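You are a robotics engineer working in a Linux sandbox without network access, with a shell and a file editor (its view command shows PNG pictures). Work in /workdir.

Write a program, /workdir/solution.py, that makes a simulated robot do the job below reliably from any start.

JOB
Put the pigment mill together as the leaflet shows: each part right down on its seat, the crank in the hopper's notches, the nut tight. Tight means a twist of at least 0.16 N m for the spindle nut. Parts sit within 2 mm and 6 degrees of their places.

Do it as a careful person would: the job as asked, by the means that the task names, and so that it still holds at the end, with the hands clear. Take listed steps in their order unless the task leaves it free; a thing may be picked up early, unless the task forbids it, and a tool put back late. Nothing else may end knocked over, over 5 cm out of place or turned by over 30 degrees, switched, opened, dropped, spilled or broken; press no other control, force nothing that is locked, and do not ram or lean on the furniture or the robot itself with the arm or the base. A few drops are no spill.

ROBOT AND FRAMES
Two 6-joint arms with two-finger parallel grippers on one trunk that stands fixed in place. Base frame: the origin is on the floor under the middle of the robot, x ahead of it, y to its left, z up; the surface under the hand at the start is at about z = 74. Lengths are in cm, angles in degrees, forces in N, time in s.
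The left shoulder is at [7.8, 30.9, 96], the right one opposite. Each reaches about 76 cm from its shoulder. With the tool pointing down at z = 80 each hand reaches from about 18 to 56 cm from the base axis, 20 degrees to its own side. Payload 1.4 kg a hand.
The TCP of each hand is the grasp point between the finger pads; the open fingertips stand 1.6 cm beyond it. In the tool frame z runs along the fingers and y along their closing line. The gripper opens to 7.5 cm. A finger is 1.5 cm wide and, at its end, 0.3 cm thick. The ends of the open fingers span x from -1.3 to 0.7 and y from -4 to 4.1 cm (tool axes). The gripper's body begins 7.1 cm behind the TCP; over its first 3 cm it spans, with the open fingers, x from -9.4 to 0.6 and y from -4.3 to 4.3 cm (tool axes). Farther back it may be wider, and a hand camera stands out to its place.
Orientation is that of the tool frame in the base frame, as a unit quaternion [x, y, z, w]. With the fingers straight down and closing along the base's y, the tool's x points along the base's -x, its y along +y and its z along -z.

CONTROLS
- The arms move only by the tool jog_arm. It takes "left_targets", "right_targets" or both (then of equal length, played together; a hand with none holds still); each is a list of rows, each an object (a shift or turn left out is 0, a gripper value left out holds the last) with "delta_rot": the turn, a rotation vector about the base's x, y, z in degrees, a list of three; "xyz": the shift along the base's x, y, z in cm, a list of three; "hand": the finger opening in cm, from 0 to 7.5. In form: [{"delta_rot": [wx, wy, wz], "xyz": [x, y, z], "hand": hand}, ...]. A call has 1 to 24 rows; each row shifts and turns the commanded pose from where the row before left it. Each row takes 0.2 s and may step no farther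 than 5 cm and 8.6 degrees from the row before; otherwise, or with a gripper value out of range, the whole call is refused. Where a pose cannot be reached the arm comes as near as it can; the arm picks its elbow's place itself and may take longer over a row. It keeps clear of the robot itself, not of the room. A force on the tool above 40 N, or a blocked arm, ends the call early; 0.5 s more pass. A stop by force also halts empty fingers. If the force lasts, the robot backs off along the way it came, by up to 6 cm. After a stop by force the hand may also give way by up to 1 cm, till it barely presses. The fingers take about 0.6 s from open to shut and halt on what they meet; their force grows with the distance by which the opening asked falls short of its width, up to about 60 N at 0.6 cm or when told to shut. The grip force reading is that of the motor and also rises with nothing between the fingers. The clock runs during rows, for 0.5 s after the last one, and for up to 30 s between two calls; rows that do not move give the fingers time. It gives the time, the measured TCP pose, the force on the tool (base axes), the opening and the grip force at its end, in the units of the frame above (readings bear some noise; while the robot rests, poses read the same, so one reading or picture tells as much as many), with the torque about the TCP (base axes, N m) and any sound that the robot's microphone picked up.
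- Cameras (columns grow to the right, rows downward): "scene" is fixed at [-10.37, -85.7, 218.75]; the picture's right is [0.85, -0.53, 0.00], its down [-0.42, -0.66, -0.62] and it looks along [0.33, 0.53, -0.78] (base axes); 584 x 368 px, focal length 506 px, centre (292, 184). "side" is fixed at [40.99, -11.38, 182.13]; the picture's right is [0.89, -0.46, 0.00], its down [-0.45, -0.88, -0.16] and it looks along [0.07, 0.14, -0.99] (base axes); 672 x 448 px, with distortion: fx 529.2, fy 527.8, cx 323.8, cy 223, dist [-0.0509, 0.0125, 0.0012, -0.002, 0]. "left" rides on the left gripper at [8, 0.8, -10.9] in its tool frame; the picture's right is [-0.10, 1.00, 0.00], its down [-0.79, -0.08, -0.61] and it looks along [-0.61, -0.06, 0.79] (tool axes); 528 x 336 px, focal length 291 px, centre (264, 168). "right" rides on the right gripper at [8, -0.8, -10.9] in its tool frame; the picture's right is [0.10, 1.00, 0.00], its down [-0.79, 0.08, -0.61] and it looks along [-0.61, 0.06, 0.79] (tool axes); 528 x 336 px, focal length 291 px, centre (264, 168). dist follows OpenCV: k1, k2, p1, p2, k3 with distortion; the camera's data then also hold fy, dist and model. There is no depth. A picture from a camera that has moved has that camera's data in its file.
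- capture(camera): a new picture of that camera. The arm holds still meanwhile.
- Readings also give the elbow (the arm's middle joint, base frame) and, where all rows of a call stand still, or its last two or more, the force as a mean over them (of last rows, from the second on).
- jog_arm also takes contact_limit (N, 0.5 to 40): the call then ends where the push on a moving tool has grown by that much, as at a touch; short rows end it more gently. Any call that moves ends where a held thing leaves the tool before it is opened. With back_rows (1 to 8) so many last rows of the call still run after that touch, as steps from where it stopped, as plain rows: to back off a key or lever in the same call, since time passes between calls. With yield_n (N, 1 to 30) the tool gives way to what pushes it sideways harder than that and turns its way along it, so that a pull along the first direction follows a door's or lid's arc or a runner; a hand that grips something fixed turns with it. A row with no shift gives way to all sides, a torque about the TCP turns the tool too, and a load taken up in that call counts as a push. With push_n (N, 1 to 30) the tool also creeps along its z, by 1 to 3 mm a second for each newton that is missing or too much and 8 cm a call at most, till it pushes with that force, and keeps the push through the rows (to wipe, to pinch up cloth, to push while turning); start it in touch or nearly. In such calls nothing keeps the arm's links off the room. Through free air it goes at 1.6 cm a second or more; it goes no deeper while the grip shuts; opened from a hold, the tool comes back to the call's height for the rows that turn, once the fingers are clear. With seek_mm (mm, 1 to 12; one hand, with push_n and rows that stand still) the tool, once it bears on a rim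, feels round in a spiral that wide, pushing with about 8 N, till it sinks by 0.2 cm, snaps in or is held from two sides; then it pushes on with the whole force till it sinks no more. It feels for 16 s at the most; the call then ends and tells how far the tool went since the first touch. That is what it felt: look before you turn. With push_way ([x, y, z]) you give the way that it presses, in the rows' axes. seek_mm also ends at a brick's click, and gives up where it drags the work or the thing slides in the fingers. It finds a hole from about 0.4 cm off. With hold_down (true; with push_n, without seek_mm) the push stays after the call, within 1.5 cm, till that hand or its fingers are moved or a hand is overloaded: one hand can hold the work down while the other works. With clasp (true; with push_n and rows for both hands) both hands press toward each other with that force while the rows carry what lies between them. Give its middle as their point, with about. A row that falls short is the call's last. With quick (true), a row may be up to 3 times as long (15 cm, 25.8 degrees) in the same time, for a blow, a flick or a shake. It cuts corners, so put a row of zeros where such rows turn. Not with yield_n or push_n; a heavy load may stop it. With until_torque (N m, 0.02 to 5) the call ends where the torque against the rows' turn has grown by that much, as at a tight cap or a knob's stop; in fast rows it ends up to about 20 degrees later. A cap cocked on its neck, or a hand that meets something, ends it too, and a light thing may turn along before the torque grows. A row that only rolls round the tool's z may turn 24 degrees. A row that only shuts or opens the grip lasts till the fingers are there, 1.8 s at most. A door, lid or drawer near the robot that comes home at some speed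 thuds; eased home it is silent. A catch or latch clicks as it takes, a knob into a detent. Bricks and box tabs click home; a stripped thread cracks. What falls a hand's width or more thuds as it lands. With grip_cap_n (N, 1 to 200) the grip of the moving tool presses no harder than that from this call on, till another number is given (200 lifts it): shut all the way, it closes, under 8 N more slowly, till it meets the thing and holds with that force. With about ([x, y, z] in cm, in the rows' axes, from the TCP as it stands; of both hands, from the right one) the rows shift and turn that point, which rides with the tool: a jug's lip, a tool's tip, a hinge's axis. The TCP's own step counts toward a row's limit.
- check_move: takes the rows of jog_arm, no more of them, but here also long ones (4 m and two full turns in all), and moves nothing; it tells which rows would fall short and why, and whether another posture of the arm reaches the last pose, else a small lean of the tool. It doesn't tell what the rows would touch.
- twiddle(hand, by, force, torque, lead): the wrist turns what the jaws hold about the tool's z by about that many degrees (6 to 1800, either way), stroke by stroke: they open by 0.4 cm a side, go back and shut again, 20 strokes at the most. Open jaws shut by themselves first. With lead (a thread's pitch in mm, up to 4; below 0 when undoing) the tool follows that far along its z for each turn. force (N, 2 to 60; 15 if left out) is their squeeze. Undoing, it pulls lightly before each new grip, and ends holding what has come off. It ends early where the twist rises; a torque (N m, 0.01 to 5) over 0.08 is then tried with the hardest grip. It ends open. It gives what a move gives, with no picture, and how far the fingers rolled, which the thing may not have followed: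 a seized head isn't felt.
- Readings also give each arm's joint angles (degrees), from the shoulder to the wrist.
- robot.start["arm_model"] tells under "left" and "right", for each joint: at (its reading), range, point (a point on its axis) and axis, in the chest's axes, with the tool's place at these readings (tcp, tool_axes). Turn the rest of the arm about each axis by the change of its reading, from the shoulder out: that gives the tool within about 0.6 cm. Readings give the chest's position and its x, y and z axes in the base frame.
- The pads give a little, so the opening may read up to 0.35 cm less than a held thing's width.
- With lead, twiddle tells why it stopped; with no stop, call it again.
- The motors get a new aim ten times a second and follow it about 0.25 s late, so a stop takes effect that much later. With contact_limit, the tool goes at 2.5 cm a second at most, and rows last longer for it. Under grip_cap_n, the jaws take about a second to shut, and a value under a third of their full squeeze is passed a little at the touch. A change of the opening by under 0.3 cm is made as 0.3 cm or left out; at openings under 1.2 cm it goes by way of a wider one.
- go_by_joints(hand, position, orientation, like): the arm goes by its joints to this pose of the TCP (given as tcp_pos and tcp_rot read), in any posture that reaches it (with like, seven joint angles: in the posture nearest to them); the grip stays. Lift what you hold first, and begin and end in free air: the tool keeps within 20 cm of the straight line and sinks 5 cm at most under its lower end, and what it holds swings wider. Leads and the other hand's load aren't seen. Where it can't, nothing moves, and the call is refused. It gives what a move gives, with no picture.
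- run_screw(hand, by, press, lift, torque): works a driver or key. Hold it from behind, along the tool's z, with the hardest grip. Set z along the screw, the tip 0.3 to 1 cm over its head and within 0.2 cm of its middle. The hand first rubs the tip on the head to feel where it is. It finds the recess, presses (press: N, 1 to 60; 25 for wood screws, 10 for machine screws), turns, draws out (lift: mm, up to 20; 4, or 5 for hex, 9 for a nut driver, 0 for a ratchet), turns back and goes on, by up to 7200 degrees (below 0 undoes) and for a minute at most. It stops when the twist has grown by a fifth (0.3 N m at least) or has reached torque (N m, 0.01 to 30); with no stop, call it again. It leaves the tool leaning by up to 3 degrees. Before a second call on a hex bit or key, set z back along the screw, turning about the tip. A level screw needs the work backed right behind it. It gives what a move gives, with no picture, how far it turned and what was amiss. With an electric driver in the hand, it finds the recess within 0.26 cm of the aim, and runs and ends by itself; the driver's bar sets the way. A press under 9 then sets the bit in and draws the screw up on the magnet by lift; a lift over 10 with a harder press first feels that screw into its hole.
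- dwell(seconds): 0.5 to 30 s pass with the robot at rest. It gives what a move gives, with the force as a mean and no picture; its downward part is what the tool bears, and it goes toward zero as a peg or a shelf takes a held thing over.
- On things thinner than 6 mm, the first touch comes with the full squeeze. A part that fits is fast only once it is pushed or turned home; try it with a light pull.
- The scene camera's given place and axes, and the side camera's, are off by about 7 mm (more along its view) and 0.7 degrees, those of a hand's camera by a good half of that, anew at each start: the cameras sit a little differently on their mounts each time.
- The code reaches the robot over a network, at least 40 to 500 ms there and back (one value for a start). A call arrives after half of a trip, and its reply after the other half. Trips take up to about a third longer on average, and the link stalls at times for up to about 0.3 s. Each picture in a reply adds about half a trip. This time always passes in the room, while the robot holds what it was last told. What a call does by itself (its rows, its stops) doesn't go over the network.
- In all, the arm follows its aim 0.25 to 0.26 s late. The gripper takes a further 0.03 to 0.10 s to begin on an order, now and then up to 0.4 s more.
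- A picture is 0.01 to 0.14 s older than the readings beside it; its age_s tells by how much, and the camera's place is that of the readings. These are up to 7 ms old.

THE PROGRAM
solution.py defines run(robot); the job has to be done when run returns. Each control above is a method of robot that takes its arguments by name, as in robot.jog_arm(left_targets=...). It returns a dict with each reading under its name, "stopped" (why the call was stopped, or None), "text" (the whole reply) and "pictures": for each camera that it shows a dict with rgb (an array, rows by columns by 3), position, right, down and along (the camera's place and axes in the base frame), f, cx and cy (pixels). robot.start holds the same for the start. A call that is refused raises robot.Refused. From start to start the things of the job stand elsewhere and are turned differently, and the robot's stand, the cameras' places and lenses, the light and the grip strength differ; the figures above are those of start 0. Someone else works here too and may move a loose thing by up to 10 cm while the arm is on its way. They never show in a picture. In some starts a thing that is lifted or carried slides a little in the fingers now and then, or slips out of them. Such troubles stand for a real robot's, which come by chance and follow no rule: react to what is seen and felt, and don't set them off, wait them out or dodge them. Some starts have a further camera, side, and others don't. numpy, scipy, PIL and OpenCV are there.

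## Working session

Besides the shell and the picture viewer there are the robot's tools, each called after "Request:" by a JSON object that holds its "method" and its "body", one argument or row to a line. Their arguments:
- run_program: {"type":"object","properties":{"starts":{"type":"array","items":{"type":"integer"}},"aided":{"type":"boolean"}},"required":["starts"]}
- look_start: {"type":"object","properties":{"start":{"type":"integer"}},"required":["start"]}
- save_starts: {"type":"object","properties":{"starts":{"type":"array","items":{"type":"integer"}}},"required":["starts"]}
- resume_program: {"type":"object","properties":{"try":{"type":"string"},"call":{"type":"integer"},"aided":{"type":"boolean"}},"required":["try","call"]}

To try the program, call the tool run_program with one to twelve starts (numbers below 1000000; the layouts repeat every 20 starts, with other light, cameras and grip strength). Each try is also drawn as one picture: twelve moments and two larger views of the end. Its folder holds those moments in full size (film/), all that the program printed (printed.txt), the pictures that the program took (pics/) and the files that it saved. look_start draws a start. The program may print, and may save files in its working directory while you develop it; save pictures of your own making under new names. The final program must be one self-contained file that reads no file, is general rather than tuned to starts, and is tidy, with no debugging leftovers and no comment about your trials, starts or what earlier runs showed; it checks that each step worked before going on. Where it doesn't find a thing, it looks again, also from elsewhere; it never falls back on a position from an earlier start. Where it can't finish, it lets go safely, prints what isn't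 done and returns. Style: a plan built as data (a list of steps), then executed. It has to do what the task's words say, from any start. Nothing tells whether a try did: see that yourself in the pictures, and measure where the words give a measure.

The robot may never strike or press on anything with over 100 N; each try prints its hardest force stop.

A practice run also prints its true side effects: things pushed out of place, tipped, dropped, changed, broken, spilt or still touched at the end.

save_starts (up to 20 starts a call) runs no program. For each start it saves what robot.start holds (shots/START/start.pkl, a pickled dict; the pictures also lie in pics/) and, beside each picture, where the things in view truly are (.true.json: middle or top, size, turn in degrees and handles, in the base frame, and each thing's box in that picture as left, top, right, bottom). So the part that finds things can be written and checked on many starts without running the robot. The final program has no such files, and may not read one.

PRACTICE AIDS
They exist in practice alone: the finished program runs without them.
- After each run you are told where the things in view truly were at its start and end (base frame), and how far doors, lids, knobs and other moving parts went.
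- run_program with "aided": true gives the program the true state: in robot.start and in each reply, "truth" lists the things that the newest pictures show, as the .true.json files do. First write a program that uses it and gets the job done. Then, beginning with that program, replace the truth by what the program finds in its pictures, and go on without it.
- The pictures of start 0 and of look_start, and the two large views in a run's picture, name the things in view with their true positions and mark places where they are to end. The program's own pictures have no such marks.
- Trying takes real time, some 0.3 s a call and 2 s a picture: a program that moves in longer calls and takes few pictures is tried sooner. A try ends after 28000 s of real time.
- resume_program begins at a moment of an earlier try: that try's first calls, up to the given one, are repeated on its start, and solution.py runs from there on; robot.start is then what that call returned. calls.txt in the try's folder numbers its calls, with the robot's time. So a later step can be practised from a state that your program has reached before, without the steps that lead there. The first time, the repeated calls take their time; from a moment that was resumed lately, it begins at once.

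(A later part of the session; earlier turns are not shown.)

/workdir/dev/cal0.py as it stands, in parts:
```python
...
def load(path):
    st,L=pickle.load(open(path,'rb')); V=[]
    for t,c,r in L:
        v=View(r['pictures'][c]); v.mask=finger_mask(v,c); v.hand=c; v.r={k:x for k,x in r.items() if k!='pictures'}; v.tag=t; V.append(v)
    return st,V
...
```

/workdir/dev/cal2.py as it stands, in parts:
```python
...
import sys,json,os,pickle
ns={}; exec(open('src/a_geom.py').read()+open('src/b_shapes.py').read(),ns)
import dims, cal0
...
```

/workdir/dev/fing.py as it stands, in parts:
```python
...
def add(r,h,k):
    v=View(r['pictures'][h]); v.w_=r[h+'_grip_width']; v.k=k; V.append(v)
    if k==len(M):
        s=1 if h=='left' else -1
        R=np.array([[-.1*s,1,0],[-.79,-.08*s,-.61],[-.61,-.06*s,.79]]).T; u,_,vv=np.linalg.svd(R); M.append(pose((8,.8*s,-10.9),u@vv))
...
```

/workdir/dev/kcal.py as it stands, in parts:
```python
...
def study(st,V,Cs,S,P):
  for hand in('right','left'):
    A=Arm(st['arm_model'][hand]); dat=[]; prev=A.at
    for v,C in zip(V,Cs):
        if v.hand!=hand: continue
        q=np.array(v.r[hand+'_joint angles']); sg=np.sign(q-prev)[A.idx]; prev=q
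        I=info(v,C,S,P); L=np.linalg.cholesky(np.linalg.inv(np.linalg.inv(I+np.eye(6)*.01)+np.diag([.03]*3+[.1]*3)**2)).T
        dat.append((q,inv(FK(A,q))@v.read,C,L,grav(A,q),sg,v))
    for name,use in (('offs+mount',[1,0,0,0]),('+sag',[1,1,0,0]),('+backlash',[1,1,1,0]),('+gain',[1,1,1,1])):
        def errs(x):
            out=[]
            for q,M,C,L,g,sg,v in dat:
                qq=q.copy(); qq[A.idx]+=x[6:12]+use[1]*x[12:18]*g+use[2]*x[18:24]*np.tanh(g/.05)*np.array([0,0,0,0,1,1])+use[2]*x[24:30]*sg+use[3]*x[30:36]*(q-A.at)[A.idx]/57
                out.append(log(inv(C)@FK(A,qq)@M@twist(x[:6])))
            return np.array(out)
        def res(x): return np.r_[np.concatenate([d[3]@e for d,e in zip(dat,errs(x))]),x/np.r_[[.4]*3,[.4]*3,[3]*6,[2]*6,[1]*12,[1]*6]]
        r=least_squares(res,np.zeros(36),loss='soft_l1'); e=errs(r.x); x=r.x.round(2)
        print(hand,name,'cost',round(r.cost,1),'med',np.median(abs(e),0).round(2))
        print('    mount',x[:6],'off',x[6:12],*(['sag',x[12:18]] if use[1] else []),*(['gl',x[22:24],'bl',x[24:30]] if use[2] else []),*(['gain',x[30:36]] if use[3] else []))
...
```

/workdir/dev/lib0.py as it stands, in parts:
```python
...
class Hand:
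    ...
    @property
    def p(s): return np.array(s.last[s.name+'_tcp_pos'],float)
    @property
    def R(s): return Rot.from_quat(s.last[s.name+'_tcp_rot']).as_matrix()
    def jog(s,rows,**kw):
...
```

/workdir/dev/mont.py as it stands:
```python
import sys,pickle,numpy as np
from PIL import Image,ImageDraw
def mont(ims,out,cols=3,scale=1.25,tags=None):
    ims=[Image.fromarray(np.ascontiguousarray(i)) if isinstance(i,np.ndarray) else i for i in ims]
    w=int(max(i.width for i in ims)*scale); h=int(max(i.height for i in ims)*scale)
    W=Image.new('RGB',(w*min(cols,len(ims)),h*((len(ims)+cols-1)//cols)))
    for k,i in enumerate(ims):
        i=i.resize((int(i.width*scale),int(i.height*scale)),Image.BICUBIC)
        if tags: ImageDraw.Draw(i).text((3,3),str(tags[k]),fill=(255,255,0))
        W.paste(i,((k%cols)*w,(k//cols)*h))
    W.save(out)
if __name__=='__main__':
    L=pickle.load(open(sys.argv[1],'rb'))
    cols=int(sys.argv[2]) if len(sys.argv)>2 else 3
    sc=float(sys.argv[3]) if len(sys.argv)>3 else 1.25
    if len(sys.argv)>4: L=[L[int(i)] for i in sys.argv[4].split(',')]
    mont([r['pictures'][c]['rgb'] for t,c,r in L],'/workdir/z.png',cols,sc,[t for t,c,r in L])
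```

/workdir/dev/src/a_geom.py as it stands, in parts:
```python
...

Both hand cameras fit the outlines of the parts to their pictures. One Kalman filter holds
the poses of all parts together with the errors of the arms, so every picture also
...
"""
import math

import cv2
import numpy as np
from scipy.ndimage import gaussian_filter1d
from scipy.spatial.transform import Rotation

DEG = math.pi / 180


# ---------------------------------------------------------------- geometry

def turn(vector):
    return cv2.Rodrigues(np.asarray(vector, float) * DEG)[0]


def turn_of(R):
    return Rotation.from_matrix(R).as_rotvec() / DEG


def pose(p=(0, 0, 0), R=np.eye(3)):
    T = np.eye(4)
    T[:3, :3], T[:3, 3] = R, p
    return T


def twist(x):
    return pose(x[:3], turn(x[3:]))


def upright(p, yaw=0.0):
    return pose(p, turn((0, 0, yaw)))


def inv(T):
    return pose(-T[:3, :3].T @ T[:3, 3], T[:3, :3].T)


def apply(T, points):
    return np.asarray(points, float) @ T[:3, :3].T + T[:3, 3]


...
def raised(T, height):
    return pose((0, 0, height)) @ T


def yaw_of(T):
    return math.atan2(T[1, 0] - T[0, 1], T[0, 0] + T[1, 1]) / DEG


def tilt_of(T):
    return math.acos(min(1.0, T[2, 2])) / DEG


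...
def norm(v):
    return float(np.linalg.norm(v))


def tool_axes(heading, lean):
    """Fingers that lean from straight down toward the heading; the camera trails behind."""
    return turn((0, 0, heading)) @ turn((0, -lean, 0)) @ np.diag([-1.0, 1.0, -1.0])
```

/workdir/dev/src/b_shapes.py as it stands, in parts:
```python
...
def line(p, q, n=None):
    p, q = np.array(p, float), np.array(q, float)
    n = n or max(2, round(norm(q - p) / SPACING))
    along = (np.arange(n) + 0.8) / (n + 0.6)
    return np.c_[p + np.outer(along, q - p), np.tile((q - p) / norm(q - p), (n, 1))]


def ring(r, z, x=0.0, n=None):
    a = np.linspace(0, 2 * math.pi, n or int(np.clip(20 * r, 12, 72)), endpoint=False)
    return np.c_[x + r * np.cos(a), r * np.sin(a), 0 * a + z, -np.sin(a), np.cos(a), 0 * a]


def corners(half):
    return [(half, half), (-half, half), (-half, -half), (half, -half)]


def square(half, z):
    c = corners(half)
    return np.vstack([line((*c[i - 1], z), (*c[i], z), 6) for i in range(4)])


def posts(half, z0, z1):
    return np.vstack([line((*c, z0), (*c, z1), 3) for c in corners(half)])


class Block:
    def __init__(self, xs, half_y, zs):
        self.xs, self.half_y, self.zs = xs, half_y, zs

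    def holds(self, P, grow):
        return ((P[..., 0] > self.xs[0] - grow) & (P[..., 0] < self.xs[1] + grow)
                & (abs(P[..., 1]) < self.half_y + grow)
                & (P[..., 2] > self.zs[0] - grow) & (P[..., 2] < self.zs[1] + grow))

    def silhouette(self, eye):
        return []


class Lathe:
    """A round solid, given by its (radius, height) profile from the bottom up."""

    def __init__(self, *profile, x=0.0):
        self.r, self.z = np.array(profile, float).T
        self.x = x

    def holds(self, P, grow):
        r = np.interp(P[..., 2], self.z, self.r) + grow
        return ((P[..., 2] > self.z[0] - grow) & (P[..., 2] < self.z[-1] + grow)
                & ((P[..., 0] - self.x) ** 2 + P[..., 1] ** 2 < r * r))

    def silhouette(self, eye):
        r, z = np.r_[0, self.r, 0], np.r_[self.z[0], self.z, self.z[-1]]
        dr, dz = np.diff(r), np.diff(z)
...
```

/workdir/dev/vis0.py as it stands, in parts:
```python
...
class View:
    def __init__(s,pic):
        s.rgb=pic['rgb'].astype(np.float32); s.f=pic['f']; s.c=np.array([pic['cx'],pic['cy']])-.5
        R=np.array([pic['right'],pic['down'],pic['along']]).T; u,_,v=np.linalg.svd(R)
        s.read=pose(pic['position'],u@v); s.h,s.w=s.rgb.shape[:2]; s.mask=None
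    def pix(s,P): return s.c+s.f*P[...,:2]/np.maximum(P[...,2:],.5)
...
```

View /workdir/z.png

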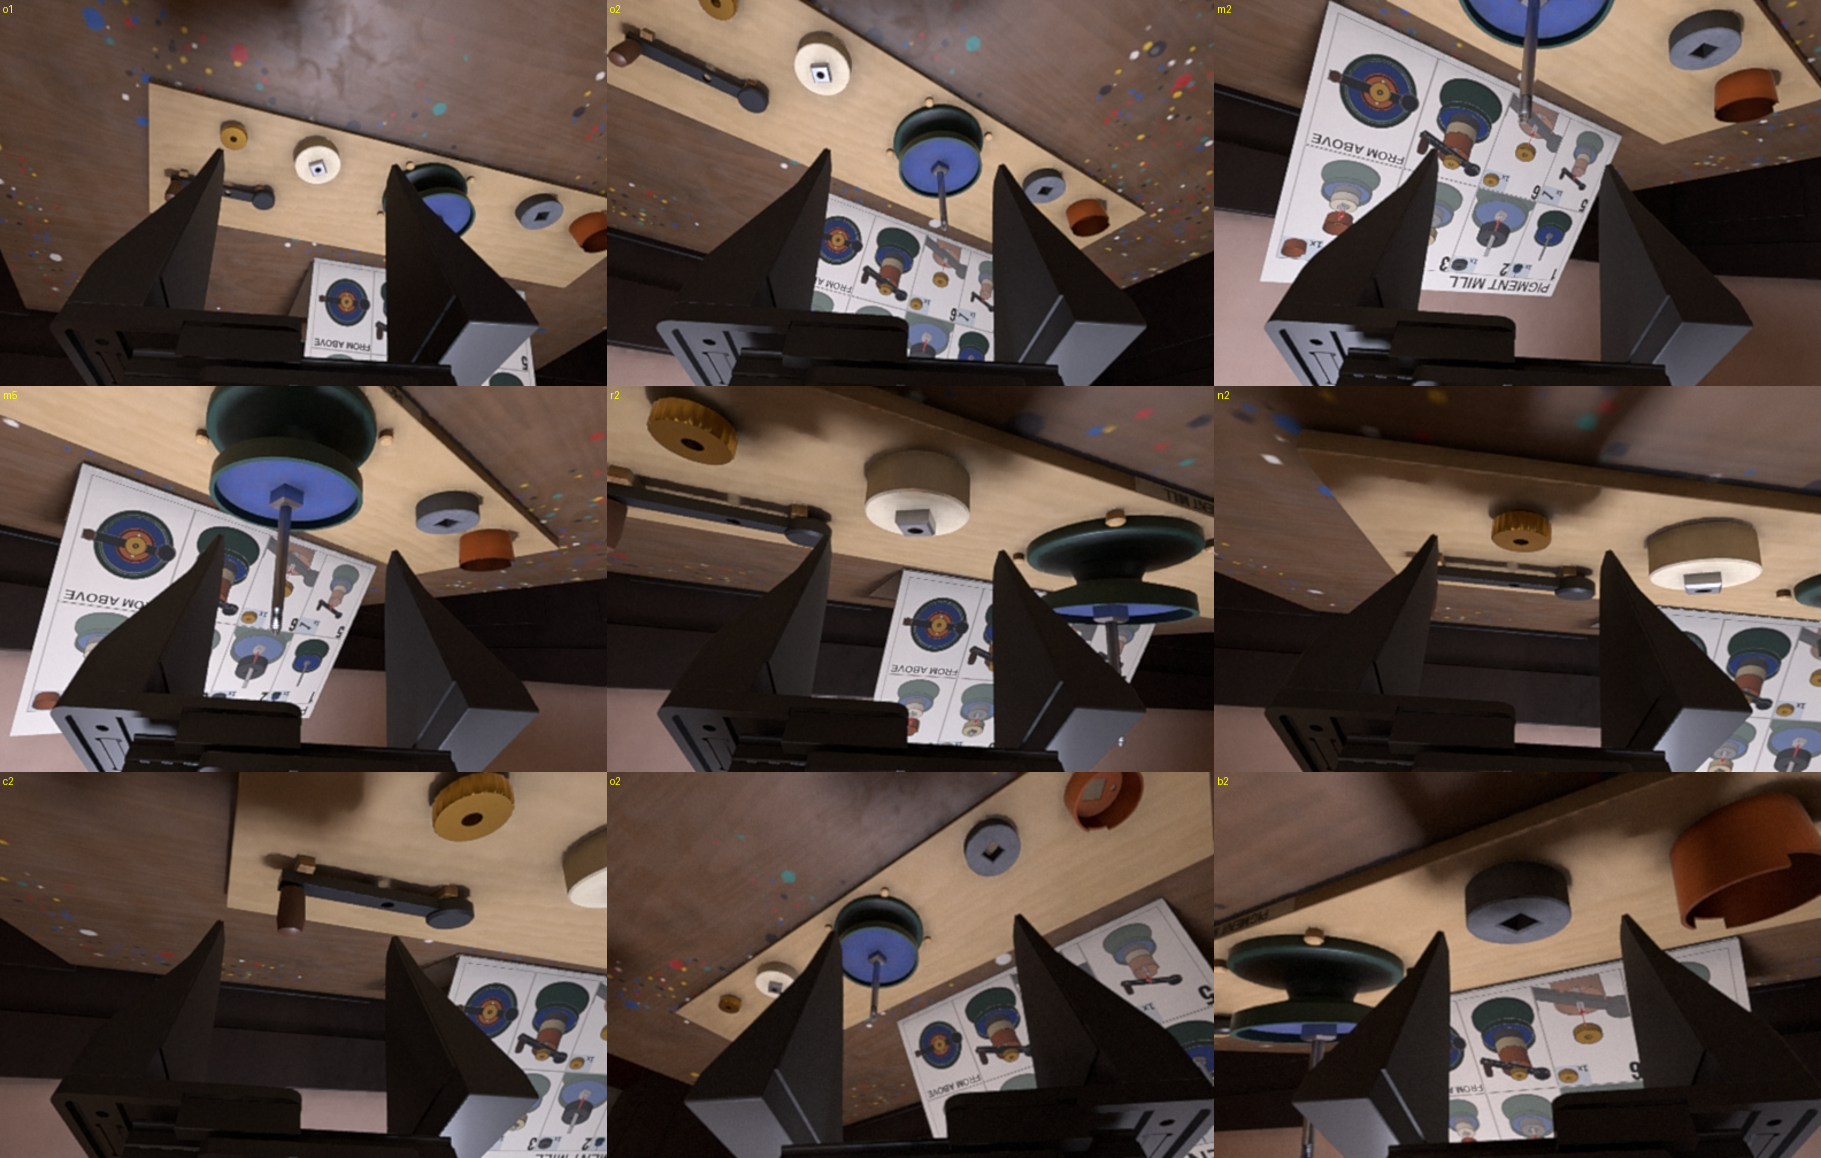

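```bash
cd /workdir/dev; python3 - <<'EOF'
import re
s=open('src/b_shapes.py').read()
head=s[:s.index('def corners')]
new=head+'''def corners(half):
    return [(half, half), (-half, half), (-half, -half), (half, -half)]


def square(half, z):
    c = corners(half)
    return np.vstack([line((*c[i - 1], z), (*c[i], z), 6) for i in range(4)])


def posts(half, z0, z1):
    return np.vstack([line((*c, z0), (*c, z1), 3) for c in corners(half)])


class Block:
    def __init__(self, xs, half_y, zs):
        self.xs, self.half_y, self.zs = xs, half_y, zs

    def holds(self, P, grow):
        return ((P[..., 0] > self.xs[0] - grow) & (P[..., 0] < self.xs[1] + grow)
                & (abs(P[..., 1]) < self.half_y + grow)
                & (P[..., 2] > self.zs[0] - grow) & (P[..., 2] < self.zs[1] + grow))

    def silhouette(self, eye, hollow):
        return []


class Lathe:
    """A round (or square) solid, given by its (radius, height) profile from the bottom up."""

    def __init__(self, *profile, x=0.0, round=True):
        self.r, self.z = np.array(profile, float).T
        self.x, self.round = x, round

    def holds(self, P, grow):
        x, y = abs(P[..., 0] - self.x), abs(P[..., 1])
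        r = np.sqrt(x * x + y * y) if self.round else np.maximum(x, y)
        return ((P[..., 2] > self.z[0] - grow) & (P[..., 2] < self.z[-1] + grow)
                & (r < np.interp(P[..., 2], self.z, self.r) + grow))

    def silhouette(self, eye, hollow):
        """The edges where a face turned toward the eye meets one turned away."""
        end = 99 if hollow else 0
        r, z = np.r_[end, self.r, end], np.r_[self.z[0], self.z, self.z[-1]]
        dr, dz = np.diff(r), np.diff(z)
        edges = []
        for i in range(1, len(r) - 1):
            E = ring(r[i], z[i], self.x) if self.round else square(r[i], z[i])
            ray = eye - E[:, :3]
            outward = ray[:, 0] * E[:, 4] - ray[:, 1] * E[:, 3]
            below, above = (dz[k] * outward - dr[k] * ray[:, 2] for k in (i - 1, i))
            edges.append(E[below * above < 0])
        distance, bearing = math.hypot(eye[0] - self.x, eye[1]), math.atan2(eye[1], eye[0] - self.x)
        for i in range(1, len(r) - 2) if self.round and not hollow else ():
            at_eye = r[i] + dr[i] / dz[i] * (eye[2] - z[i])
            if dz[i] > 0.35 and abs(at_eye) < distance:
                for a in bearing + np.array([1, -1]) * math.acos(at_eye / distance):
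                    edges.append(line(*[(self.x + r[k] * math.cos(a), r[k] * math.sin(a), z[k])
                                        for k in (i, i + 1)]))
        return edges


class Fingers:
    """Both fingers in the tool frame, as sections at the heights Z."""
    Z = (-6.2, -5.0, -2.5, -0.6, 0.6, 1.6)
    FAR_X = (-6.7, -5.84, -4.09, -2.58, -1.61, -0.44)
    NEAR_X = (0.47, 0.49, 0.53, 0.56, 0.58, 0.6)
    INNER_Y = (0.25, 0.21, 0.12, 0.05, 0.01, -0.03)
    OUTER_Y = (2.9, 2.52, 1.41, 0.63, 0.46, 0.24)

    def __init__(self, opening):
        self.half = opening / 2

    def holds(self, P, grow):
        x, y, z = P[..., 0], abs(P[..., 1]) - self.half, P[..., 2]
        return ((z > -7.2) & (z < self.Z[-1] + grow) & (y > -grow) & (x < 0.6 + grow)
                & (x > np.interp(z, self.Z, self.FAR_X) - grow)
                & (y < np.interp(z, self.Z, self.OUTER_Y) + grow))

    def silhouette(self, eye, hollow):
        rims = [(self.NEAR_X, self.OUTER_Y), (self.FAR_X, self.INNER_Y)]
        return [line(*[(x[k], side * (self.half + y[k]), self.Z[k]) for k in (i, i + 1)])
                for side in (1, -1) for x, y in rims for i in range(1, 5)]


class Shape:
    """Solids, less the holes, plus the inserts; creases are edges that show from any side."""

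    def __init__(self, solids, holes=(), inserts=(), creases=(), *, middle, radius):
        self.solids, self.holes, self.inserts = list(solids), list(holes), list(inserts)
        self.creases, self.middle, self.radius = list(creases), np.array(middle, float), radius

    def holds(self, P, grow):
        inside = np.any([s.holds(P, grow) for s in self.solids], axis=0)
        for hole in self.holes:
            inside &= ~hole.holds(P, -grow)
        for insert in self.inserts:
            inside |= insert.holds(P, grow)
        return inside

    def outline(self, eye):
        edges = [e for s in self.solids + self.inserts + self.holes
                 for e in s.silhouette(eye, s in self.holes)]
        E = np.vstack(self.creases + edges)
        E = E[np.any([self.holds(E[:, :3] - (0, 0, sink), 0.08) for sink in (0, 0.08)], axis=0)]
        return E[np.unique(E.round(2), axis=0, return_index=True)[1]]

    def hides(self, P, eye, grow):
        """Which of the points lie behind this shape, seen from the eye."""
        length = np.linalg.norm(eye - P, axis=1)
        ray = (eye - P) / length[:, None]
        nearest = ((self.middle - P) * ray).sum(1)
        half = np.sqrt(np.maximum(self.radius ** 2 + nearest ** 2 - ((self.middle - P) ** 2).sum(1), 0))
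        first, last = np.maximum(nearest - half, 0.05), np.minimum(nearest + half, length - 4)
        hit = last > first
        steps = first[hit, None] + (last - first)[hit, None] * np.linspace(0, 1, 70) ** 1.3
        hit[hit] = self.holds(P[hit, None] + ray[hit, None] * steps[..., None], grow).any(1)
        return hit


HAND_BODY = [Block((-9.4, 0.6), 5.5, (-10.1, -7.1)), Block((-6.0, 2.8), 4.5, (-20.0, -10.1)),
             Block((2.8, 10.0), 2.6, (-14.0, -10.1))]


def hand_shape(opening):
    return Shape([Fingers(opening)] + HAND_BODY, middle=(0, 0, -9), radius=13.5)


# ---------------------------------------------------------------- the kit
# Colours are relative to the surface around a part: log brightness, red - green, blue - green.

@dataclass(frozen=True)
class Model:
    name: str
    shape: Shape
    symmetry: int                  # the turn after which it looks the same (0: any)
    spots: np.ndarray              # points on its top ...
    colour: tuple                  # ... and their colour
    surround: np.ndarray           # points on the surface around it


MILL = Model(
    "mill base",
    Shape([Lathe((5.75, 0), (5.75, 0.78), (5.56, 0.92), (2.35, 2.0), (2.02, 3.05), (4.97, 4.18), (4.97, 5.37))],
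          [Lathe((4.67, 4.64), (4.67, 5.5))],
          [Block((-0.8, 0.8), 0.8, (4, 5.58)), Lathe((0.38, 5.58), (0.38, 13.72), (0.14, 14.12))],
          [ring(4.97, 5.37), ring(4.67, 5.37), ring(4.67, 4.64),
           square(0.8, 4.64), square(0.8, 5.58), posts(0.8, 4.64, 5.58)], middle=(0, 0, 6), radius=8.6),
    90, ring(3.0, 4.7, n=10), (-0.37, -0.30, 0.69), ring(9.0, 0, n=15))
BEDSTONE = Model(
    "bedstone",
    Shape([Lathe((2.69, 0), (2.79, 0.11), (2.79, 1.89), (2.68, 2.0))],
          [Lathe((0.82, -1), (0.82, 1.87), (0.95, 2.0), (0.95, 2.1), round=False)], [],
          [ring(2.79, 1.89), square(0.82, 1.87)], middle=(0, 0, 1), radius=3.1),
    90, ring(2.0, 2.0, n=10), (-0.25, -0.17, 0.32), ring(4.6, 0, n=15))
RUNNER = Model(
    "runner stone",
    Shape([Lathe((2.69, 0), (2.79, 0.1), (2.79, 2.09), (2.68, 2.22)),
           Lathe((0.9, 2.0), (0.9, 2.85), (0.77, 3.0), round=False)],
          [Lathe((0.39, -1), (0.39, 3.1))], [],
          [ring(2.79, 2.09), square(0.9, 2.22), square(0.9, 2.85), posts(0.9, 2.22, 2.85), ring(0.39, 3.0)],
          middle=(0, 0, 1.2), radius=3.2),
    90, ring(2.0, 2.2, n=10), (0.33, -0.11, 0.14), ring(4.6, 0, n=15))
HOPPER = Model(
    "copper hopper",
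    Shape([Lathe((2.62, 0), (2.86, 3.41))],
          [Lathe((2.42, 0.25), (2.69, 3.55)), Block((-9, 9), 0.88, (2.86, 9)), Block((-0.89, 0.89), 0.89, (-1, 2))],
          [], [ring(2.68, 3.41), square(0.89, 0.25)]
          + [line((x, y, 2.86), (x, y, 3.41), 4) for x in (2.63, -2.63) for y in (0.88, -0.88)]
          + [line((x, -0.7, 2.86), (x, 0.7, 2.86), 5) for x in (2.68, -2.68)], middle=(0, 0, 1.7), radius=3.4),
    180, ring(2.0, 2.4, n=10), (-1.2, 0.6, -0.42), ring(4.8, 0, n=15))
CRANK = Model(
    "crank",
    Shape([Block((-4.78, 7.36), 0.74, (0, 0.74)), Lathe((1.57, 0.13), (1.57, 0.94), (1.4, 1.13), x=-4.78),
           Lathe((0.73, 0.74), (0.87, 2.83), (0.74, 3.75), (0.42, 3.98), x=6.52)],
          [Lathe((0.42, -1), (0.42, 0.9))], [],
          [line((-3.4, y, z), (7.36, y, z), 24) for y in (0.74, -0.74) for z in (0, 0.74)]
          + [line((7.36, -0.74, z), (7.36, 0.74, z), 4) for z in (0, 0.74)]
          + [line((7.36, y, 0), (7.36, y, 0.74), 3) for y in (0.74, -0.74)]
          + [ring(1.57, 0.94, -4.78), ring(0.42, 0.74)], middle=(0.6, 0, 1.5), radius=7.6),
    360, np.vstack([ring(0.9, 1.1, -4.78, 4), line((-3, 0, 0.7), (5.5, 0, 0.7), 6)]), (-1.2, -0.13, 0.32),
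    np.vstack([line((-5, y, -0.5), (6, y, -0.5), 7) for y in (3, -3)]))
NUT = Model(
    "spindle nut",
    Shape([Lathe((0.79, 0), (0.79, 0.45), (1.57, 0.55), (1.57, 1.36), (1.5, 1.5))], [Lathe((0.39, -1), (0.39, 1.6))],
          [], [ring(1.5, 1.5), ring(0.39, 1.5)], middle=(0, 0, 0.8), radius=1.9),
    0, ring(1.05, 1.5, n=10), (-0.8, 0.27, -0.58), ring(3.0, 0, n=15))

'''
open('src/b_shapes.py','w').write(new)
s=open('src/a_geom.py').read()
s=s.replace("import math\n","import math\nfrom dataclasses import dataclass\n")
s=s.replace('''def upright(''','''def twist_of(T):
    return np.r_[T[:3, 3], turn_of(T[:3, :3])]


def upright(''')
open('src/a_geom.py','w').write(s)
EOF
cat > src/c_vision.py <<'EOF'

# ---------------------------------------------------------------- pictures

@dataclass
class Fit:
    """A shape's pose in the camera, what the edges tell about it, and how well they agree."""
    pose: np.ndarray
    information: np.ndarray
    pull: np.ndarray
    quality: float
    score: float


class Picture:
    LAST_ROW = 268                 # the gripper's rail fills the picture from here down

    def __init__(self, data):
        self.rgb = data["rgb"].astype(np.float32)
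        self.f, self.centre = data["f"], np.array([data["cx"], data["cy"]]) - 0.5
        self.height, self.width = self.rgb.shape[:2]
        self.edge_maps = None

    def project(self, P):
        return self.centre + self.f * P[..., :2] / np.maximum(P[..., 2:], 0.5)

    def shows(self, uv):
        return (uv > 3).all(-1) & (uv < (self.width - 4, self.LAST_ROW)).all(-1)

    def sample(self, uv):
        uv = uv.astype(np.float32)
        return cv2.remap(self.rgb, uv[..., 0], uv[..., 1], cv2.INTER_LINEAR, borderMode=cv2.BORDER_REPLICATE)

    def marks(self, T, E):
        """Pixels and normals of edge samples, and how the pixels move with a twist of the shape."""
        P = apply(T, E[:, :3])
        uv = self.project(P)
        slope = np.concatenate([np.tile(self.f * np.eye(2), (len(P), 1, 1)), (self.centre - uv)[..., None]], 2)
        slope = slope / np.maximum(P[:, 2], 0.5)[:, None, None] @ T[:3, :3]
        tangent = (slope @ E[:, 3:, None])[..., 0]
        normal = tangent[:, ::-1] * (-1, 1) / (np.linalg.norm(tangent, axis=1, keepdims=True) + 1e-9)
        return uv, normal, np.concatenate([slope, np.cross(E[:, None, :3], slope) * DEG], 2)

    def nearest_edges(self, uv, normal, reach):
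        """Offset to the best edge along each normal, and a weight for its strength."""
        offsets = np.arange(-2 * reach - 2, 2 * reach + 2.01, 0.5)
        across, along = uv[:, None] + offsets[:, None] * normal[:, None], normal[:, None, ::-1] * (1, -1)
        profile = sum(self.sample(across + k * along) for k in (-1.3, 0, 1.3)) / 3
        rise = 2 * np.linalg.norm(gaussian_filter1d(profile, 1.3, axis=1, order=1), axis=2)
        strength = rise / (rise + 0.08 * (gaussian_filter1d(profile.mean(2), 3, axis=1) + 30))
        peak = np.zeros(rise.shape, bool)
        peak[:, 2:-2] = (rise[:, 2:-2] >= rise[:, 1:-3]) & (rise[:, 2:-2] > rise[:, 3:-1])
        merit = peak * strength ** 2 * np.exp(-0.5 * (offsets / reach) ** 2)
        i, k = np.arange(len(uv)), merit.argmax(1).clip(1, len(offsets) - 2)
        a, b, c = rise[i, k - 1], rise[i, k], rise[i, k + 1]
        offset = offsets[k] + 0.25 * np.clip((a - c) / np.minimum(a - 2 * b + c, -1e-6), -1, 1)
        return offset, np.clip((strength[i, k] - 0.2) / 0.35, 0, 1) * (merit[i, k] > 0) * self.shows(uv)

    def edge_map(self, uv, normal):
        """How much blurred edge with the given normal there is at the pixels."""
        if self.edge_maps is None:
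            smooth = cv2.GaussianBlur(self.rgb, (0, 0), 0.8)
            gx, gy = cv2.Sobel(smooth, -1, 1, 0) / 8, cv2.Sobel(smooth, -1, 0, 1) / 8
            xx, xy, yy = (gx * gx).sum(2), (gx * gy).sum(2), (gy * gy).sum(2)
            rise, angle = np.sqrt(xx + yy), 0.5 * np.arctan2(2 * xy, xx - yy)
            strength = (rise / (rise + 0.06 * (cv2.GaussianBlur(smooth.mean(2), (0, 0), 1.5) + 30))) ** 2
            maps = np.array([strength * (np.cos(angle - k * math.pi / 12) ** 2) ** 6 for k in range(12)])
            self.edge_maps = np.array([cv2.GaussianBlur(m, (0, 0), 2.0) - 0.7 * cv2.GaussianBlur(m, (0, 0), 5.0)
                                       for m in maps])
        way = np.rint(np.arctan2(normal[:, 1], normal[:, 0]) * 12 / math.pi).astype(int) % 12
        u, v = np.rint(uv[..., 0]).astype(int), np.rint(uv[..., 1]).astype(int)
        return self.edge_maps[way, v.clip(0, self.height - 1), u.clip(0, self.width - 1)] * self.shows(uv)

    def guesses(self, T, E, doubt):
        """Twists, drawn from the doubt about pose T, that bring the edges near ones in the picture."""
        uv, normal, motion = self.marks(T, E[::1 + len(E) // 90])
        blur = np.einsum("nai,ij,naj->n", motion, doubt, motion).mean() ** 0.5
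        if blur < 1.0:
            return [np.zeros(6)]
        rng = np.random.default_rng(0)

        def draw(spread, count):
            values, axes = np.linalg.eigh(spread)
            return rng.normal(size=(count, 6)) * np.sqrt(np.maximum(values, 0)) @ axes.T

        def merit(twists):
            return self.edge_map(uv + np.einsum("nai,ki->kna", motion, twists), normal).mean(1)

        def distinct(twists, count):
            twists, chosen = twists[np.argsort(-merit(twists))[:400]], []
            while len(twists) and len(chosen) < count:
                chosen.append(twists[0])
                apart = twists - twists[0]
                twists = twists[np.einsum("ki,ij,kj->k", apart, metric, apart) > 2.5 ** 2]
            return chosen

        metric = np.einsum("nai,naj->ij", motion, motion) / len(uv)
        near = np.linalg.solve(np.eye(6) + doubt @ metric / 1.5 ** 2, doubt)
        found = distinct(draw(2 * doubt, int(np.clip(150 * blur ** 1.5, 400, 12000))), 10)
        for _ in range(2):
            found = distinct(np.vstack([z + draw(near, 150) for z in found]), 6)
        return [np.zeros(6)] + found[:4]

    def refine(self, T, edges_at, doubt, start, reaches):
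        """Robust least squares of the edge offsets, held to pose T by the doubt about it."""
        z = start
        for i, reach in enumerate(reaches):
            if i % 4 == 0:
                E = edges_at(T @ twist(z))
            if len(E) < 8:
                return Fit(T, np.zeros((6, 6)), np.zeros(6), 0.0, 0.0)
            seen = T @ twist(z)
            uv, normal, motion = self.marks(seen, E)
            offset, strength = self.nearest_edges(uv, normal, reach)
            A = (normal[:, None] @ motion)[:, 0]
            weight = strength / (1 + (2 * offset / reach) ** 2) / max(reach, 1.0) ** 2
            information, pull = A.T @ (A * weight[:, None]), A.T @ (weight * offset)
            last, z = z, np.linalg.solve(np.eye(6) + doubt @ information, doubt @ (pull + information @ z))
        agreement = strength * np.exp(-(offset / 0.8) ** 2)
        surprise = last @ np.linalg.solve(doubt + 1e-5 * np.eye(6), last)
        return Fit(seen, information, pull, agreement.mean(), (agreement.sum() - 0.25 * surprise) / (len(E) + 10))

    def fit(self, T, edges_at, doubt):
        E = edges_at(T)
        if len(E) < 8:
            return Fit(T, np.zeros((6, 6)), np.zeros(6), 0.0, 0.0)
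        tries = [self.refine(T, lambda _: E, doubt, z, (2.5, 2, 1.5, 1.2)) for z in self.guesses(T, E, doubt)]
        best = max(tries, key=lambda fit: fit.score)
        return self.refine(T, edges_at, doubt, twist_of(inv(T) @ best.pose), (1.5, 1.5, 1.2, 1, 1, 1, 1))

    def colour_match(self, model, poses):
        """For poses of a part in the camera: how well its top shows the part's colour (0 to 1)."""
        def colours(points):
            P = np.einsum("kij,nj->kni", poses[:, :3, :3], points[:, :3]) + poses[:, None, :3, 3]
            c = np.log(self.sample(self.project(P)) + 8)
            return np.stack([c.mean(2), c[..., 0] - c[..., 1], c[..., 2] - c[..., 1]], 2)

        contrast = colours(model.spots) - np.median(colours(model.surround), axis=1)[:, None]
        tolerance = np.array([0.25, 0.08, 0.08]) + np.array([0.35, 0.25, 0.25]) * np.abs(model.colour)
        return np.exp(-0.5 * (((contrast - model.colour) / tolerance) ** 2).sum(2)).mean(1)

    def candidates(self, model, camera, rest):
        """Places where the colours fit the part standing at the height of the pose `rest`."""
        uv = np.mgrid[4:self.width - 4:3, 4:self.LAST_ROW:3].reshape(2, -1).T
        rays = np.c_[(uv - self.centre) / self.f, np.ones(len(uv))] @ camera[:3, :3].T
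        rays = rays[rays[:, 2] < -0.2]
        places = camera[:3, 3] + rays * ((rest[2, 3] - camera[2, 3]) / rays[:, 2:])
        places = places[np.linalg.norm(places - camera[:3, 3], axis=1) < 55]
        if not len(places):
            return []
        yaws = range(0, 360, 10) if model.symmetry == 360 else [0]
        poses = np.concatenate([np.tile(upright((0, 0, 0), yaw) @ rest, (len(places), 1, 1)) for yaw in yaws])
        poses[:, :3, 3] = np.tile(places, (len(yaws), 1))
        match = np.concatenate([self.colour_match(model, inv(camera) @ T) for T in np.split(poses, len(yaws))])
        found = []
        while match.max() > 0.3 and len(found) < 5:
            found.append(poses[match.argmax()])
            match[np.linalg.norm(poses[:, :3, 3] - found[-1][:3, 3], axis=1) < 2.5] = 0
        if model.symmetry == 360:
            found += [T @ upright((1.0, 0, 0), 180) for T in found]
        return found

EOF
cat > src/d_world.py <<'EOF'

# ---------------------------------------------------------------- what is known of the world

def adjoint(T):
    """Maps a twist in the frame T to one in base axes, about the base's origin."""
    A = np.zeros((6, 6))
    A[:3, :3] = A[3:, 3:] = T[:3, :3]
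    A[:3, 3:] = np.cross(T[:3, 3], T[:3, :3], axis=0) * DEG
    return A


class Frame:
    """A pose relative to a parent frame; six entries of the filter's state are its errors."""

    def __init__(self, world, parent, local, spread):
        self.world, self.parent, self.local = world, parent, local
        self.slots = world.enlist(self, spread)

    def pose(self):
        return self.parent.pose() @ self.local if self.parent else self.local

    def jacobian(self):
        J = self.parent.jacobian() if self.parent else np.zeros((6, len(self.world.doubt)))
        J[:, self.slots] += adjoint(self.pose())
        return J

    def correct(self, errors):
        self.local = self.local @ twist(errors)

    def loosen(self, spread):
        self.world.doubt[self.slots, self.slots] += np.square(spread)

    def put(self, parent, T, spread):
        """Forget all about this frame: it is near pose T."""
        self.parent, self.local = parent, inv(parent.pose()) @ T
        self.world.doubt[self.slots] = self.world.doubt[:, self.slots] = 0
        self.loosen(spread)

    def hand_over(self, parent, spread):
        """From now on this frame moves with another parent."""
        change = np.eye(len(self.world.doubt))
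        change[self.slots] = self.world.sensitivity(self, parent)
        self.world.doubt = change @ self.world.doubt @ change.T
        self.parent, self.local = parent, inv(parent.pose()) @ self.pose()
        self.loosen(spread)


class Part(Frame):
    def __init__(self, world, model):
        super().__init__(world, None, np.eye(4), np.zeros(6))
        self.model, self.name, self.shape, self.known = model, model.name, model.shape, False


class Arm:
    """The tool frame: the pose that the motors report, corrected by errors of the joints."""
    OFFSET = np.array([1.2, 1.2, 1.2, 3.0, 3.0, 3.0])    # fixed for a run
    PLAY = np.array([0.2, 0.25, 0.25, 0.5, 0.5, 0.5])    # changes with posture and load

    def __init__(self, world, name, start):
        self.world, self.name = world, name
        model, chest = start["arm_model"][name], pose(start["chest position"], np.array(start["chest axes"]).T)
        self.joints = [i for i, axis in enumerate(model["axis"]) if norm(axis) > 0.5]
        self.zero, self.range = (np.array(model[key], float)[self.joints] for key in ("at", "range"))
        self.points = apply(chest, model["point"])[self.joints]
        self.axes = [chest[:3, :3] @ model["axis"][i] / norm(model["axis"][i]) for i in self.joints]
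        self.tool = chest @ pose(model["tcp"], squared_up(np.array(model["tool_axes"]).T))
        self.errors = np.zeros(12)
        self.slots = world.enlist(self, np.r_[self.OFFSET, self.PLAY])
        self.angles = self.zero
        self.read(start)
        data = start["pictures"][name]
        lens = pose(data["position"], squared_up(np.array([data["right"], data["down"], data["along"]]).T))
        self.camera = Frame(world, self, inv(self.reported) @ lens, (0.3, 0.3, 0.5, 0.4, 0.4, 0.4))

    def read(self, reply):
        name = self.name
        angles = np.array(reply[name + "_joint angles"], float)[self.joints]
        travel, self.angles = norm(angles - self.angles), angles
        self.reported = pose(reply[name + "_tcp_pos"], Rotation.from_quat(reply[name + "_tcp_rot"]).as_matrix())
        self.opening = reply[name + "_grip_width"]
        self.force, self.torque = np.array(reply[name + "_wrist_force"]), np.array(reply[name + "_wrist_torque"])
        self.shape, self.cache = hand_shape(self.opening), None
        if travel > 0.15:
            self.forget_play(math.exp(-0.01 - travel / 80))

    def forget_play(self, kept):
        play, doubt = self.slots[6:], self.world.doubt
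        doubt[play] *= kept
        doubt[:, play] *= kept
        doubt[play, play] += (1 - kept ** 2) * self.PLAY ** 2
        self.correct(np.r_[np.zeros(6), (kept - 1) * self.errors[6:]])

    def forward(self, angles):
        """The tool's pose at these joint angles, and its twists (about the origin) for each joint."""
        T, columns = np.eye(4), []
        for point, axis, angle in zip(self.points, self.axes, angles - self.zero):
            p, a, R = apply(T, point), T[:3, :3] @ axis, turn(axis * angle)
            columns.append(np.r_[np.cross(p, a) * DEG, a])
            T = T @ pose(point - R @ point, R)
        return T @ self.tool, np.array(columns).T

    def true_angles(self, angles):
        return angles + self.errors[:6] + self.errors[6:]

    def state(self):
        if self.cache is None:
            T, J = self.forward(self.true_angles(self.angles))
            self.cache = T @ inv(self.forward(self.angles)[0]) @ self.reported, J
        return self.cache

    def pose(self):
        return self.state()[0]

    def jacobian(self):
        J = np.zeros((6, len(self.world.doubt)))
        J[:, self.slots] = np.tile(self.state()[1], 2)
        return J

    def correct(self, errors):
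        self.errors, self.cache = self.errors + errors, None


class World:
    """An error-state Kalman filter over both arms, their cameras, the board and the parts."""
    MODEL_ERROR = np.diag(np.square([0.015, 0.015, 0.015, 0.15, 0.15, 0.15]))

    def __init__(self, start):
        self.members, self.doubt = [], np.zeros((0, 0))
        self.arms = [Arm(self, name, start) for name in ("left", "right")]
        self.board = Frame(self, None, pose((0, 0, TABLE_Z + 1)), (0, 0, 1.5, 0, 0, 0))
        self.parts = {model.name: Part(self, model) for model in (MILL, BEDSTONE, RUNNER, HOPPER, CRANK, NUT)}

    def enlist(self, member, spread):
        self.members.append(member)
        self.doubt = block_diag(self.doubt, np.diag(np.square(spread)))
        return np.arange(len(self.doubt) - len(spread), len(self.doubt))

    def sensitivity(self, frame, other):
        """How the frame's pose relative to the other one, in its own axes, depends on the state."""
        return adjoint(inv(frame.pose())) @ (frame.jacobian() - other.jacobian())

    def doubt_between(self, frame, other):
        H = self.sensitivity(frame, other)
        return H @ self.doubt @ H.T

    def hidden(self, P, eye, but):
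        """Which of the points (base frame) lie behind a hand or a known part."""
        hidden = np.zeros(len(P), bool)
        for thing in self.arms + [part for part in self.parts.values() if part.known]:
            if thing is not but:
                back = inv(thing.pose())
                hidden |= thing.shape.hides(apply(back, P), apply(back, eye), 0.12 if thing in self.arms else 0.04)
        return hidden

    def visible_edges(self, thing, camera, picture):
        """A function from the thing's pose in the camera to its edge samples in plain sight."""
        lens = camera.pose()

        def edges_at(T):
            eye = inv(T)[:3, 3]
            E = thing.shape.outline(eye)
            P = apply(T, E[:, :3])
            E = E[picture.shows(picture.project(P)) & (P[:, 2] > 3)]
            if thing not in self.arms:
                E = E[~thing.shape.hides(E[:, :3], eye, -0.04)]
            return E[~self.hidden(apply(lens @ T, E[:, :3]), lens[:3, 3], thing)]

        return edges_at

    def fit(self, thing, camera, picture, extra=np.zeros(6)):
        return picture.fit(inv(camera.pose()) @ thing.pose(), self.visible_edges(thing, camera, picture),
                           self.doubt_between(thing, camera) + np.diag(np.square(extra)))

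    def absorb(self, thing, camera, fit):
        damping = np.linalg.inv(np.eye(6) + fit.information @ self.MODEL_ERROR)
        information, pull, total = damping @ fit.information, damping @ fit.pull, np.zeros(len(self.doubt))
        for _ in range(3):
            H = self.sensitivity(thing, camera)
            gain = self.doubt @ H.T @ np.linalg.inv(np.eye(6) + information @ H @ self.doubt @ H.T)
            miss = twist_of(inv(thing.pose()) @ camera.pose() @ fit.pose)
            step = gain @ (pull + information @ (miss + H @ total)) - total
            total += step
            for member in self.members:
                member.correct(step[member.slots])
        self.doubt -= gain @ information @ H @ self.doubt
        self.doubt = (self.doubt + self.doubt.T) / 2

    def track(self, thing, camera, picture):
        """Corrects the state by the thing's edges near where it is expected; tells how well they fit."""
        fit = self.fit(thing, camera, picture)
        if fit.score > GOOD_FIT:
            self.absorb(thing, camera, fit)
        return fit.score

    def search(self, part, camera, picture):
        """Looks for a part that stands anywhere on the board."""
        model, lens, part.known = part.model, camera.pose(), False
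        on_rests = model is CRANK
        rest = raised(self.board.pose(), 0.5 * on_rests)
        spread = (1.0, 1.0, 0.5, 1.5, 1.5, 8) if on_rests else (0.6, 0.6, 0.02, 0.15, 0.15, 8)

        def attempt(T):
            part.put(self.board, T, spread)
            fit = self.fit(part, camera, picture)
            return fit.score * picture.colour_match(model, fit.pose[None])[0] ** 0.25, T, fit

        tries = [attempt(T) for T in picture.candidates(model, lens, rest)]
        if not tries:
            return False
        best = max(tries, key=lambda t: t[0])
        if 0 < model.symmetry < 360:
            best = max((attempt(best[1] @ upright((0, 0, 0), yaw)) for yaw in range(0, model.symmetry, 15)),
                       key=lambda t: t[0])
        part.merit = best[0]
        if best[0] > GOOD_FIND:
            part.put(self.board, best[1], spread)
            self.absorb(part, camera, best[2])
            part.known = True
        return part.known

EOF
python3 - <<'EOF'
s=open('/workdir/dev/src/a_geom.py').read()
s=s.replace("from scipy.ndimage","from scipy.linalg import block_diag\nfrom scipy.ndimage")
s=s.replace("DEG = math.pi / 180\n","DEG = math.pi / 180\nTABLE_Z = 74.0\nGOOD_FIT, GOOD_FIND = 0.35, 0.4\n")
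s=s.replace('''def pose(p=''','''def squared_up(R):
    u, _, v = np.linalg.svd(R)
    return u @ v


def pose(p=''')
open('/workdir/dev/src/a_geom.py','w').write(s)
EOF
cat > load.py <<'EOF'
import os,glob
os.environ.setdefault('OMP_NUM_THREADS','1'); os.environ.setdefault('OPENBLAS_NUM_THREADS','1')
for _f in sorted(glob.glob('/workdir/dev/src/[a-x]_*.py')): exec(compile(open(_f).read(),_f,'exec'),globals())
import pickle,time,sys
sys.path.insert(0,'/workdir/dev')
from mont import mont
np.set_printoptions(suppress=True,precision=2,linewidth=200)
def draw(world,arm,pic,scale=2):
    im=cv2.resize((255*(pic.rgb/255)**.7).astype(np.uint8),None,fx=scale,fy=scale,interpolation=cv2.INTER_CUBIC)
    for t in [arm]+[p for p in world.parts.values() if p.known]:
        T=inv(arm.camera.pose())@t.pose(); E=world.visible_edges(t,arm.camera,pic)(T)
        if len(E)<2: continue
        uv,n,_=pic.marks(T,E); off,w=pic.nearest_edges(uv,n,1)
        for p,o,ww in zip(uv,off,w): cv2.circle(im,tuple(np.round(((p+.5)*scale-.5)*16).astype(int)),int(8*scale),(0,255,0) if ww>.2 and abs(o)<.8 else (255,0,0),-1,cv2.LINE_AA,4)
    return im
EOF
cat > t1.py <<'EOF'
from load import *
st,L=pickle.load(open(f'../runs/006_start{sys.argv[1]}/log.pkl','rb'))
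W=World(st); ims=[]
for a in W.arms: print('fingers',W.track(a,a.camera,Picture(st['pictures'][a.name])))
for k,(tag,cam,r) in enumerate(L):
    t0=time.time()
    a=[a for a in W.arms if a.name==cam][0]; a.read(r); pic=Picture(r['pictures'][cam]); out=[]
    for p in W.parts.values():
        if p.known:
            T0=inv(a.camera.pose())@p.pose(); s=W.track(p,a.camera,pic); d=twist_of(inv(T0)@inv(a.camera.pose())@p.pose())
            if s: out.append(f'{p.name[:4]} {s:.2f}/{norm(d[:3]):.2f}')
        elif k<3 or cam=='left':
            p.merit=0; ok=W.search(p,a.camera,pic); out.append(f'{p.name[:4]} S{ok:d} {p.merit:.2f}')
    print(k,tag,cam[0],f'{time.time()-t0:.1f}s',' | '.join(out))
    ims.append(draw(W,a,pic))
for p in W.parts.values(): print(p.name,p.pose()[:3,3],round(yaw_of(p.pose()),1),round(tilt_of(p.pose()),2),np.sqrt(np.diag(W.doubt_between(p,W.board))))
for a in W.arms: print(a.errors)
mont([ims[i] for i in (0,1,3,6,18,22)],'../z.png',2,.9)
EOF
python3 t1.py 0
```

```text
fingers 0.7974643482850574
fingers 0.8051264595966158
0 o1 r 4.2s mill S1 0.46 | beds S0 0.00 | runn S1 0.66 | copp S0 0.00 | cran S1 0.58 | spin S1 0.57
1 o2 r 0.7s mill 0.62/0.33 | beds S1 0.77 | runn 0.67/0.12 | copp S0 0.00 | cran 0.75/0.05 | spin 0.66/0.03
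2 m1 r 1.1s mill 0.74/0.48 | beds 0.83/0.07 | copp S1 0.59
3 m2 r 0.2s mill 0.78/0.51 | beds 0.83/0.07 | copp 0.62/0.03
4 m3 r 0.1s mill 0.53/0.11
5 m4 r 0.2s mill 0.80/0.39 | beds 0.83/0.15 | copp 0.66/0.08
6 m5 r 0.2s mill 0.73/0.18 | beds 0.79/0.08 | copp 0.70/0.02
7 m6 r 0.2s mill 0.67/0.15 | beds 0.76/0.02 | runn 0.70/0.04 | copp 0.69/0.02
8 m7 r 0.2s mill 0.76/0.27 | beds 0.83/0.08 | copp 0.68/0.03
9 m8 r 0.2s mill 0.67/0.46 | beds 0.73/0.03 | copp 0.75/0.05
10 m9 r 0.2s mill 0.71/0.07 | beds 0.74/0.04 | runn 0.50/0.04 | copp 0.58/0.04
11 r1 r 0.2s mill 0.67/0.21 | beds 0.76/0.03 | runn 0.76/0.07 | cran 0.74/0.06 | spin 0.68/0.02
12 r2 r 0.2s mill 0.71/0.06 | runn 0.72/0.06 | cran 0.78/0.06 | spin 0.65/0.01
13 r3 r 0.2s mill 0.69/0.22 | beds 0.74/0.06 | runn 0.74/0.02 | copp 0.57/0.01 | cran 0.78/0.05
14 r4 r 0.2s mill 0.63/0.28 | runn 0.74/0.09 | cran 0.78/0.03 | spin 0.65/0.01
15 n1 r 0.2s mill 0.63/0.49 | runn 0.80/0.08 | cran 0.74/0.01 | spin 0.68/0.01
16 n2 r 0.2s mill 0.57/0.15 | runn 0.70/0.06 | cran 0.78/0.03 | spin 0.69/0.01
17 c1 r 0.1s cran 0.80/0.25
18 c2 r 0.2s runn 0.60/0.20 | cran 0.71/0.17 | spin 0.66/0.03
19 c3 r 0.2s mill 0.68/0.09 | beds 0.49/0.02 | runn 0.68/0.04 | copp 0.66/0.03 | cran 0.81/0.08 | spin 0.59/0.01
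20 c4 r 0.1s cran 0.79/0.10
21 o1 l 0.3s mill 0.57/3.13 | beds 0.79/1.03 | runn 0.74/0.03 | copp 0.54/0.12 | cran 0.56/0.01 | spin 0.67/0.01
22 o2 l 0.2s mill 0.60/0.36 | beds 0.74/0.12 | runn 0.72/0.03 | copp 0.57/0.01 | spin 0.65/0.01
23 m1 l 0.2s mill 0.73/0.58 | runn 0.76/0.05 | cran 0.50/0.02 | spin 0.63/0.03
24 m2 l 0.2s mill 0.77/0.41 | runn 0.73/0.03 | cran 0.67/0.01 | spin 0.70/0.01
25 m3 l 0.1s mill 0.54/0.04 | cran 0.73/0.13
26 m4 l 0.2s mill 0.77/0.27 | runn 0.72/0.06 | cran 0.62/0.03 | spin 0.65/0.01
27 m5 l 0.2s mill 0.71/0.19 | runn 0.73/0.05 | cran 0.62/0.01 | spin 0.57/0.02
28 m6 l 0.2s mill 0.63/0.04 | beds 0.59/0.05 | runn 0.69/0.01 | cran 0.57/0.02 | spin 0.50/0.01
29 m7 l 0.2s mill 0.73/0.46 | runn 0.71/0.03 | spin 0.69/0.02
30 m8 l 0.2s mill 0.65/0.26 | runn 0.71/0.06 | cran 0.59/0.01 | spin 0.38/0.01
31 m9 l 0.2s mill 0.65/0.06 | beds 0.50/0.03 | runn 0.40/0.02 | cran 0.60/0.03
32 b1 l 0.2s mill 0.66/0.30 | beds 0.71/0.04 | runn 0.78/0.00 | copp 0.55/0.05 | cran 0.65/0.01
33 b2 l 0.2s mill 0.66/0.21 | beds 0.74/0.07 | copp 0.60/0.04 | cran 0.37/0.01
34 b3 l 0.2s mill 0.69/0.06 | beds 0.76/0.08 | runn 0.72/0.01 | copp 0.63/0.02 | cran 0.38/0.01 | spin 0.42/0.01
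35 b4 l 0.1s mill 0.67/0.11 | beds 0.68/0.10 | copp 0.63/0.01
36 h1 l 0.1s mill 0.69/0.30 | beds 0.80/0.07 | copp 0.57/0.00
37 h2 l 0.1s mill 0.64/0.24 | beds 0.76/0.03 | copp 0.65/0.03
38 h3 l 0.2s mill 0.66/0.12 | beds 0.74/0.09 | runn 0.73/0.02 | copp 0.55/0.11 | cran 0.54/0.01 | spin 0.36/0.02
39 h4 l 0.1s beds 0.66/0.14 | copp 0.60/0.04
40 h5 l 0.1s mill 0.70/0.42 | beds 0.80/0.10 | copp 0.58/0.01
mill base [54.08 -1.74 75.  ] 2.2 0.06 [0.1  0.12 0.01 0.05 0.08 0.68]
bedstone [51.54 15.29 75.01] 20.3 0.03 [0.09 0.12 0.01 0.09 0.1  0.64]
runner stone [ 51.81 -18.28  75.  ] 35.1 0.04 [0.13 0.1  0.01 0.1  0.1  0.45]
copper hopper [52.25 25.8  74.99] 150.7 0.18 [0.13 0.1  0.02 0.09 0.1  0.23]
crank [ 59.68 -28.24  75.83] -89.5 0.11 [0.13 0.12 0.02 0.21 0.09 0.17]
spindle nut [ 51.29 -28.81  75.01] -0.0 0.06 [0.12 0.12 0.02 0.13 0.14 8.  ]
[-0.06  0.52 -0.12  1.8   0.28 -3.83  0.17 -0.07 -0.14 -0.1  -0.24  0.13]
[-0.1  -0.83  1.48 -0.84 -1.25 -2.04 -0.01  0.03  0.01 -0.04 -0.09  0.11]
```

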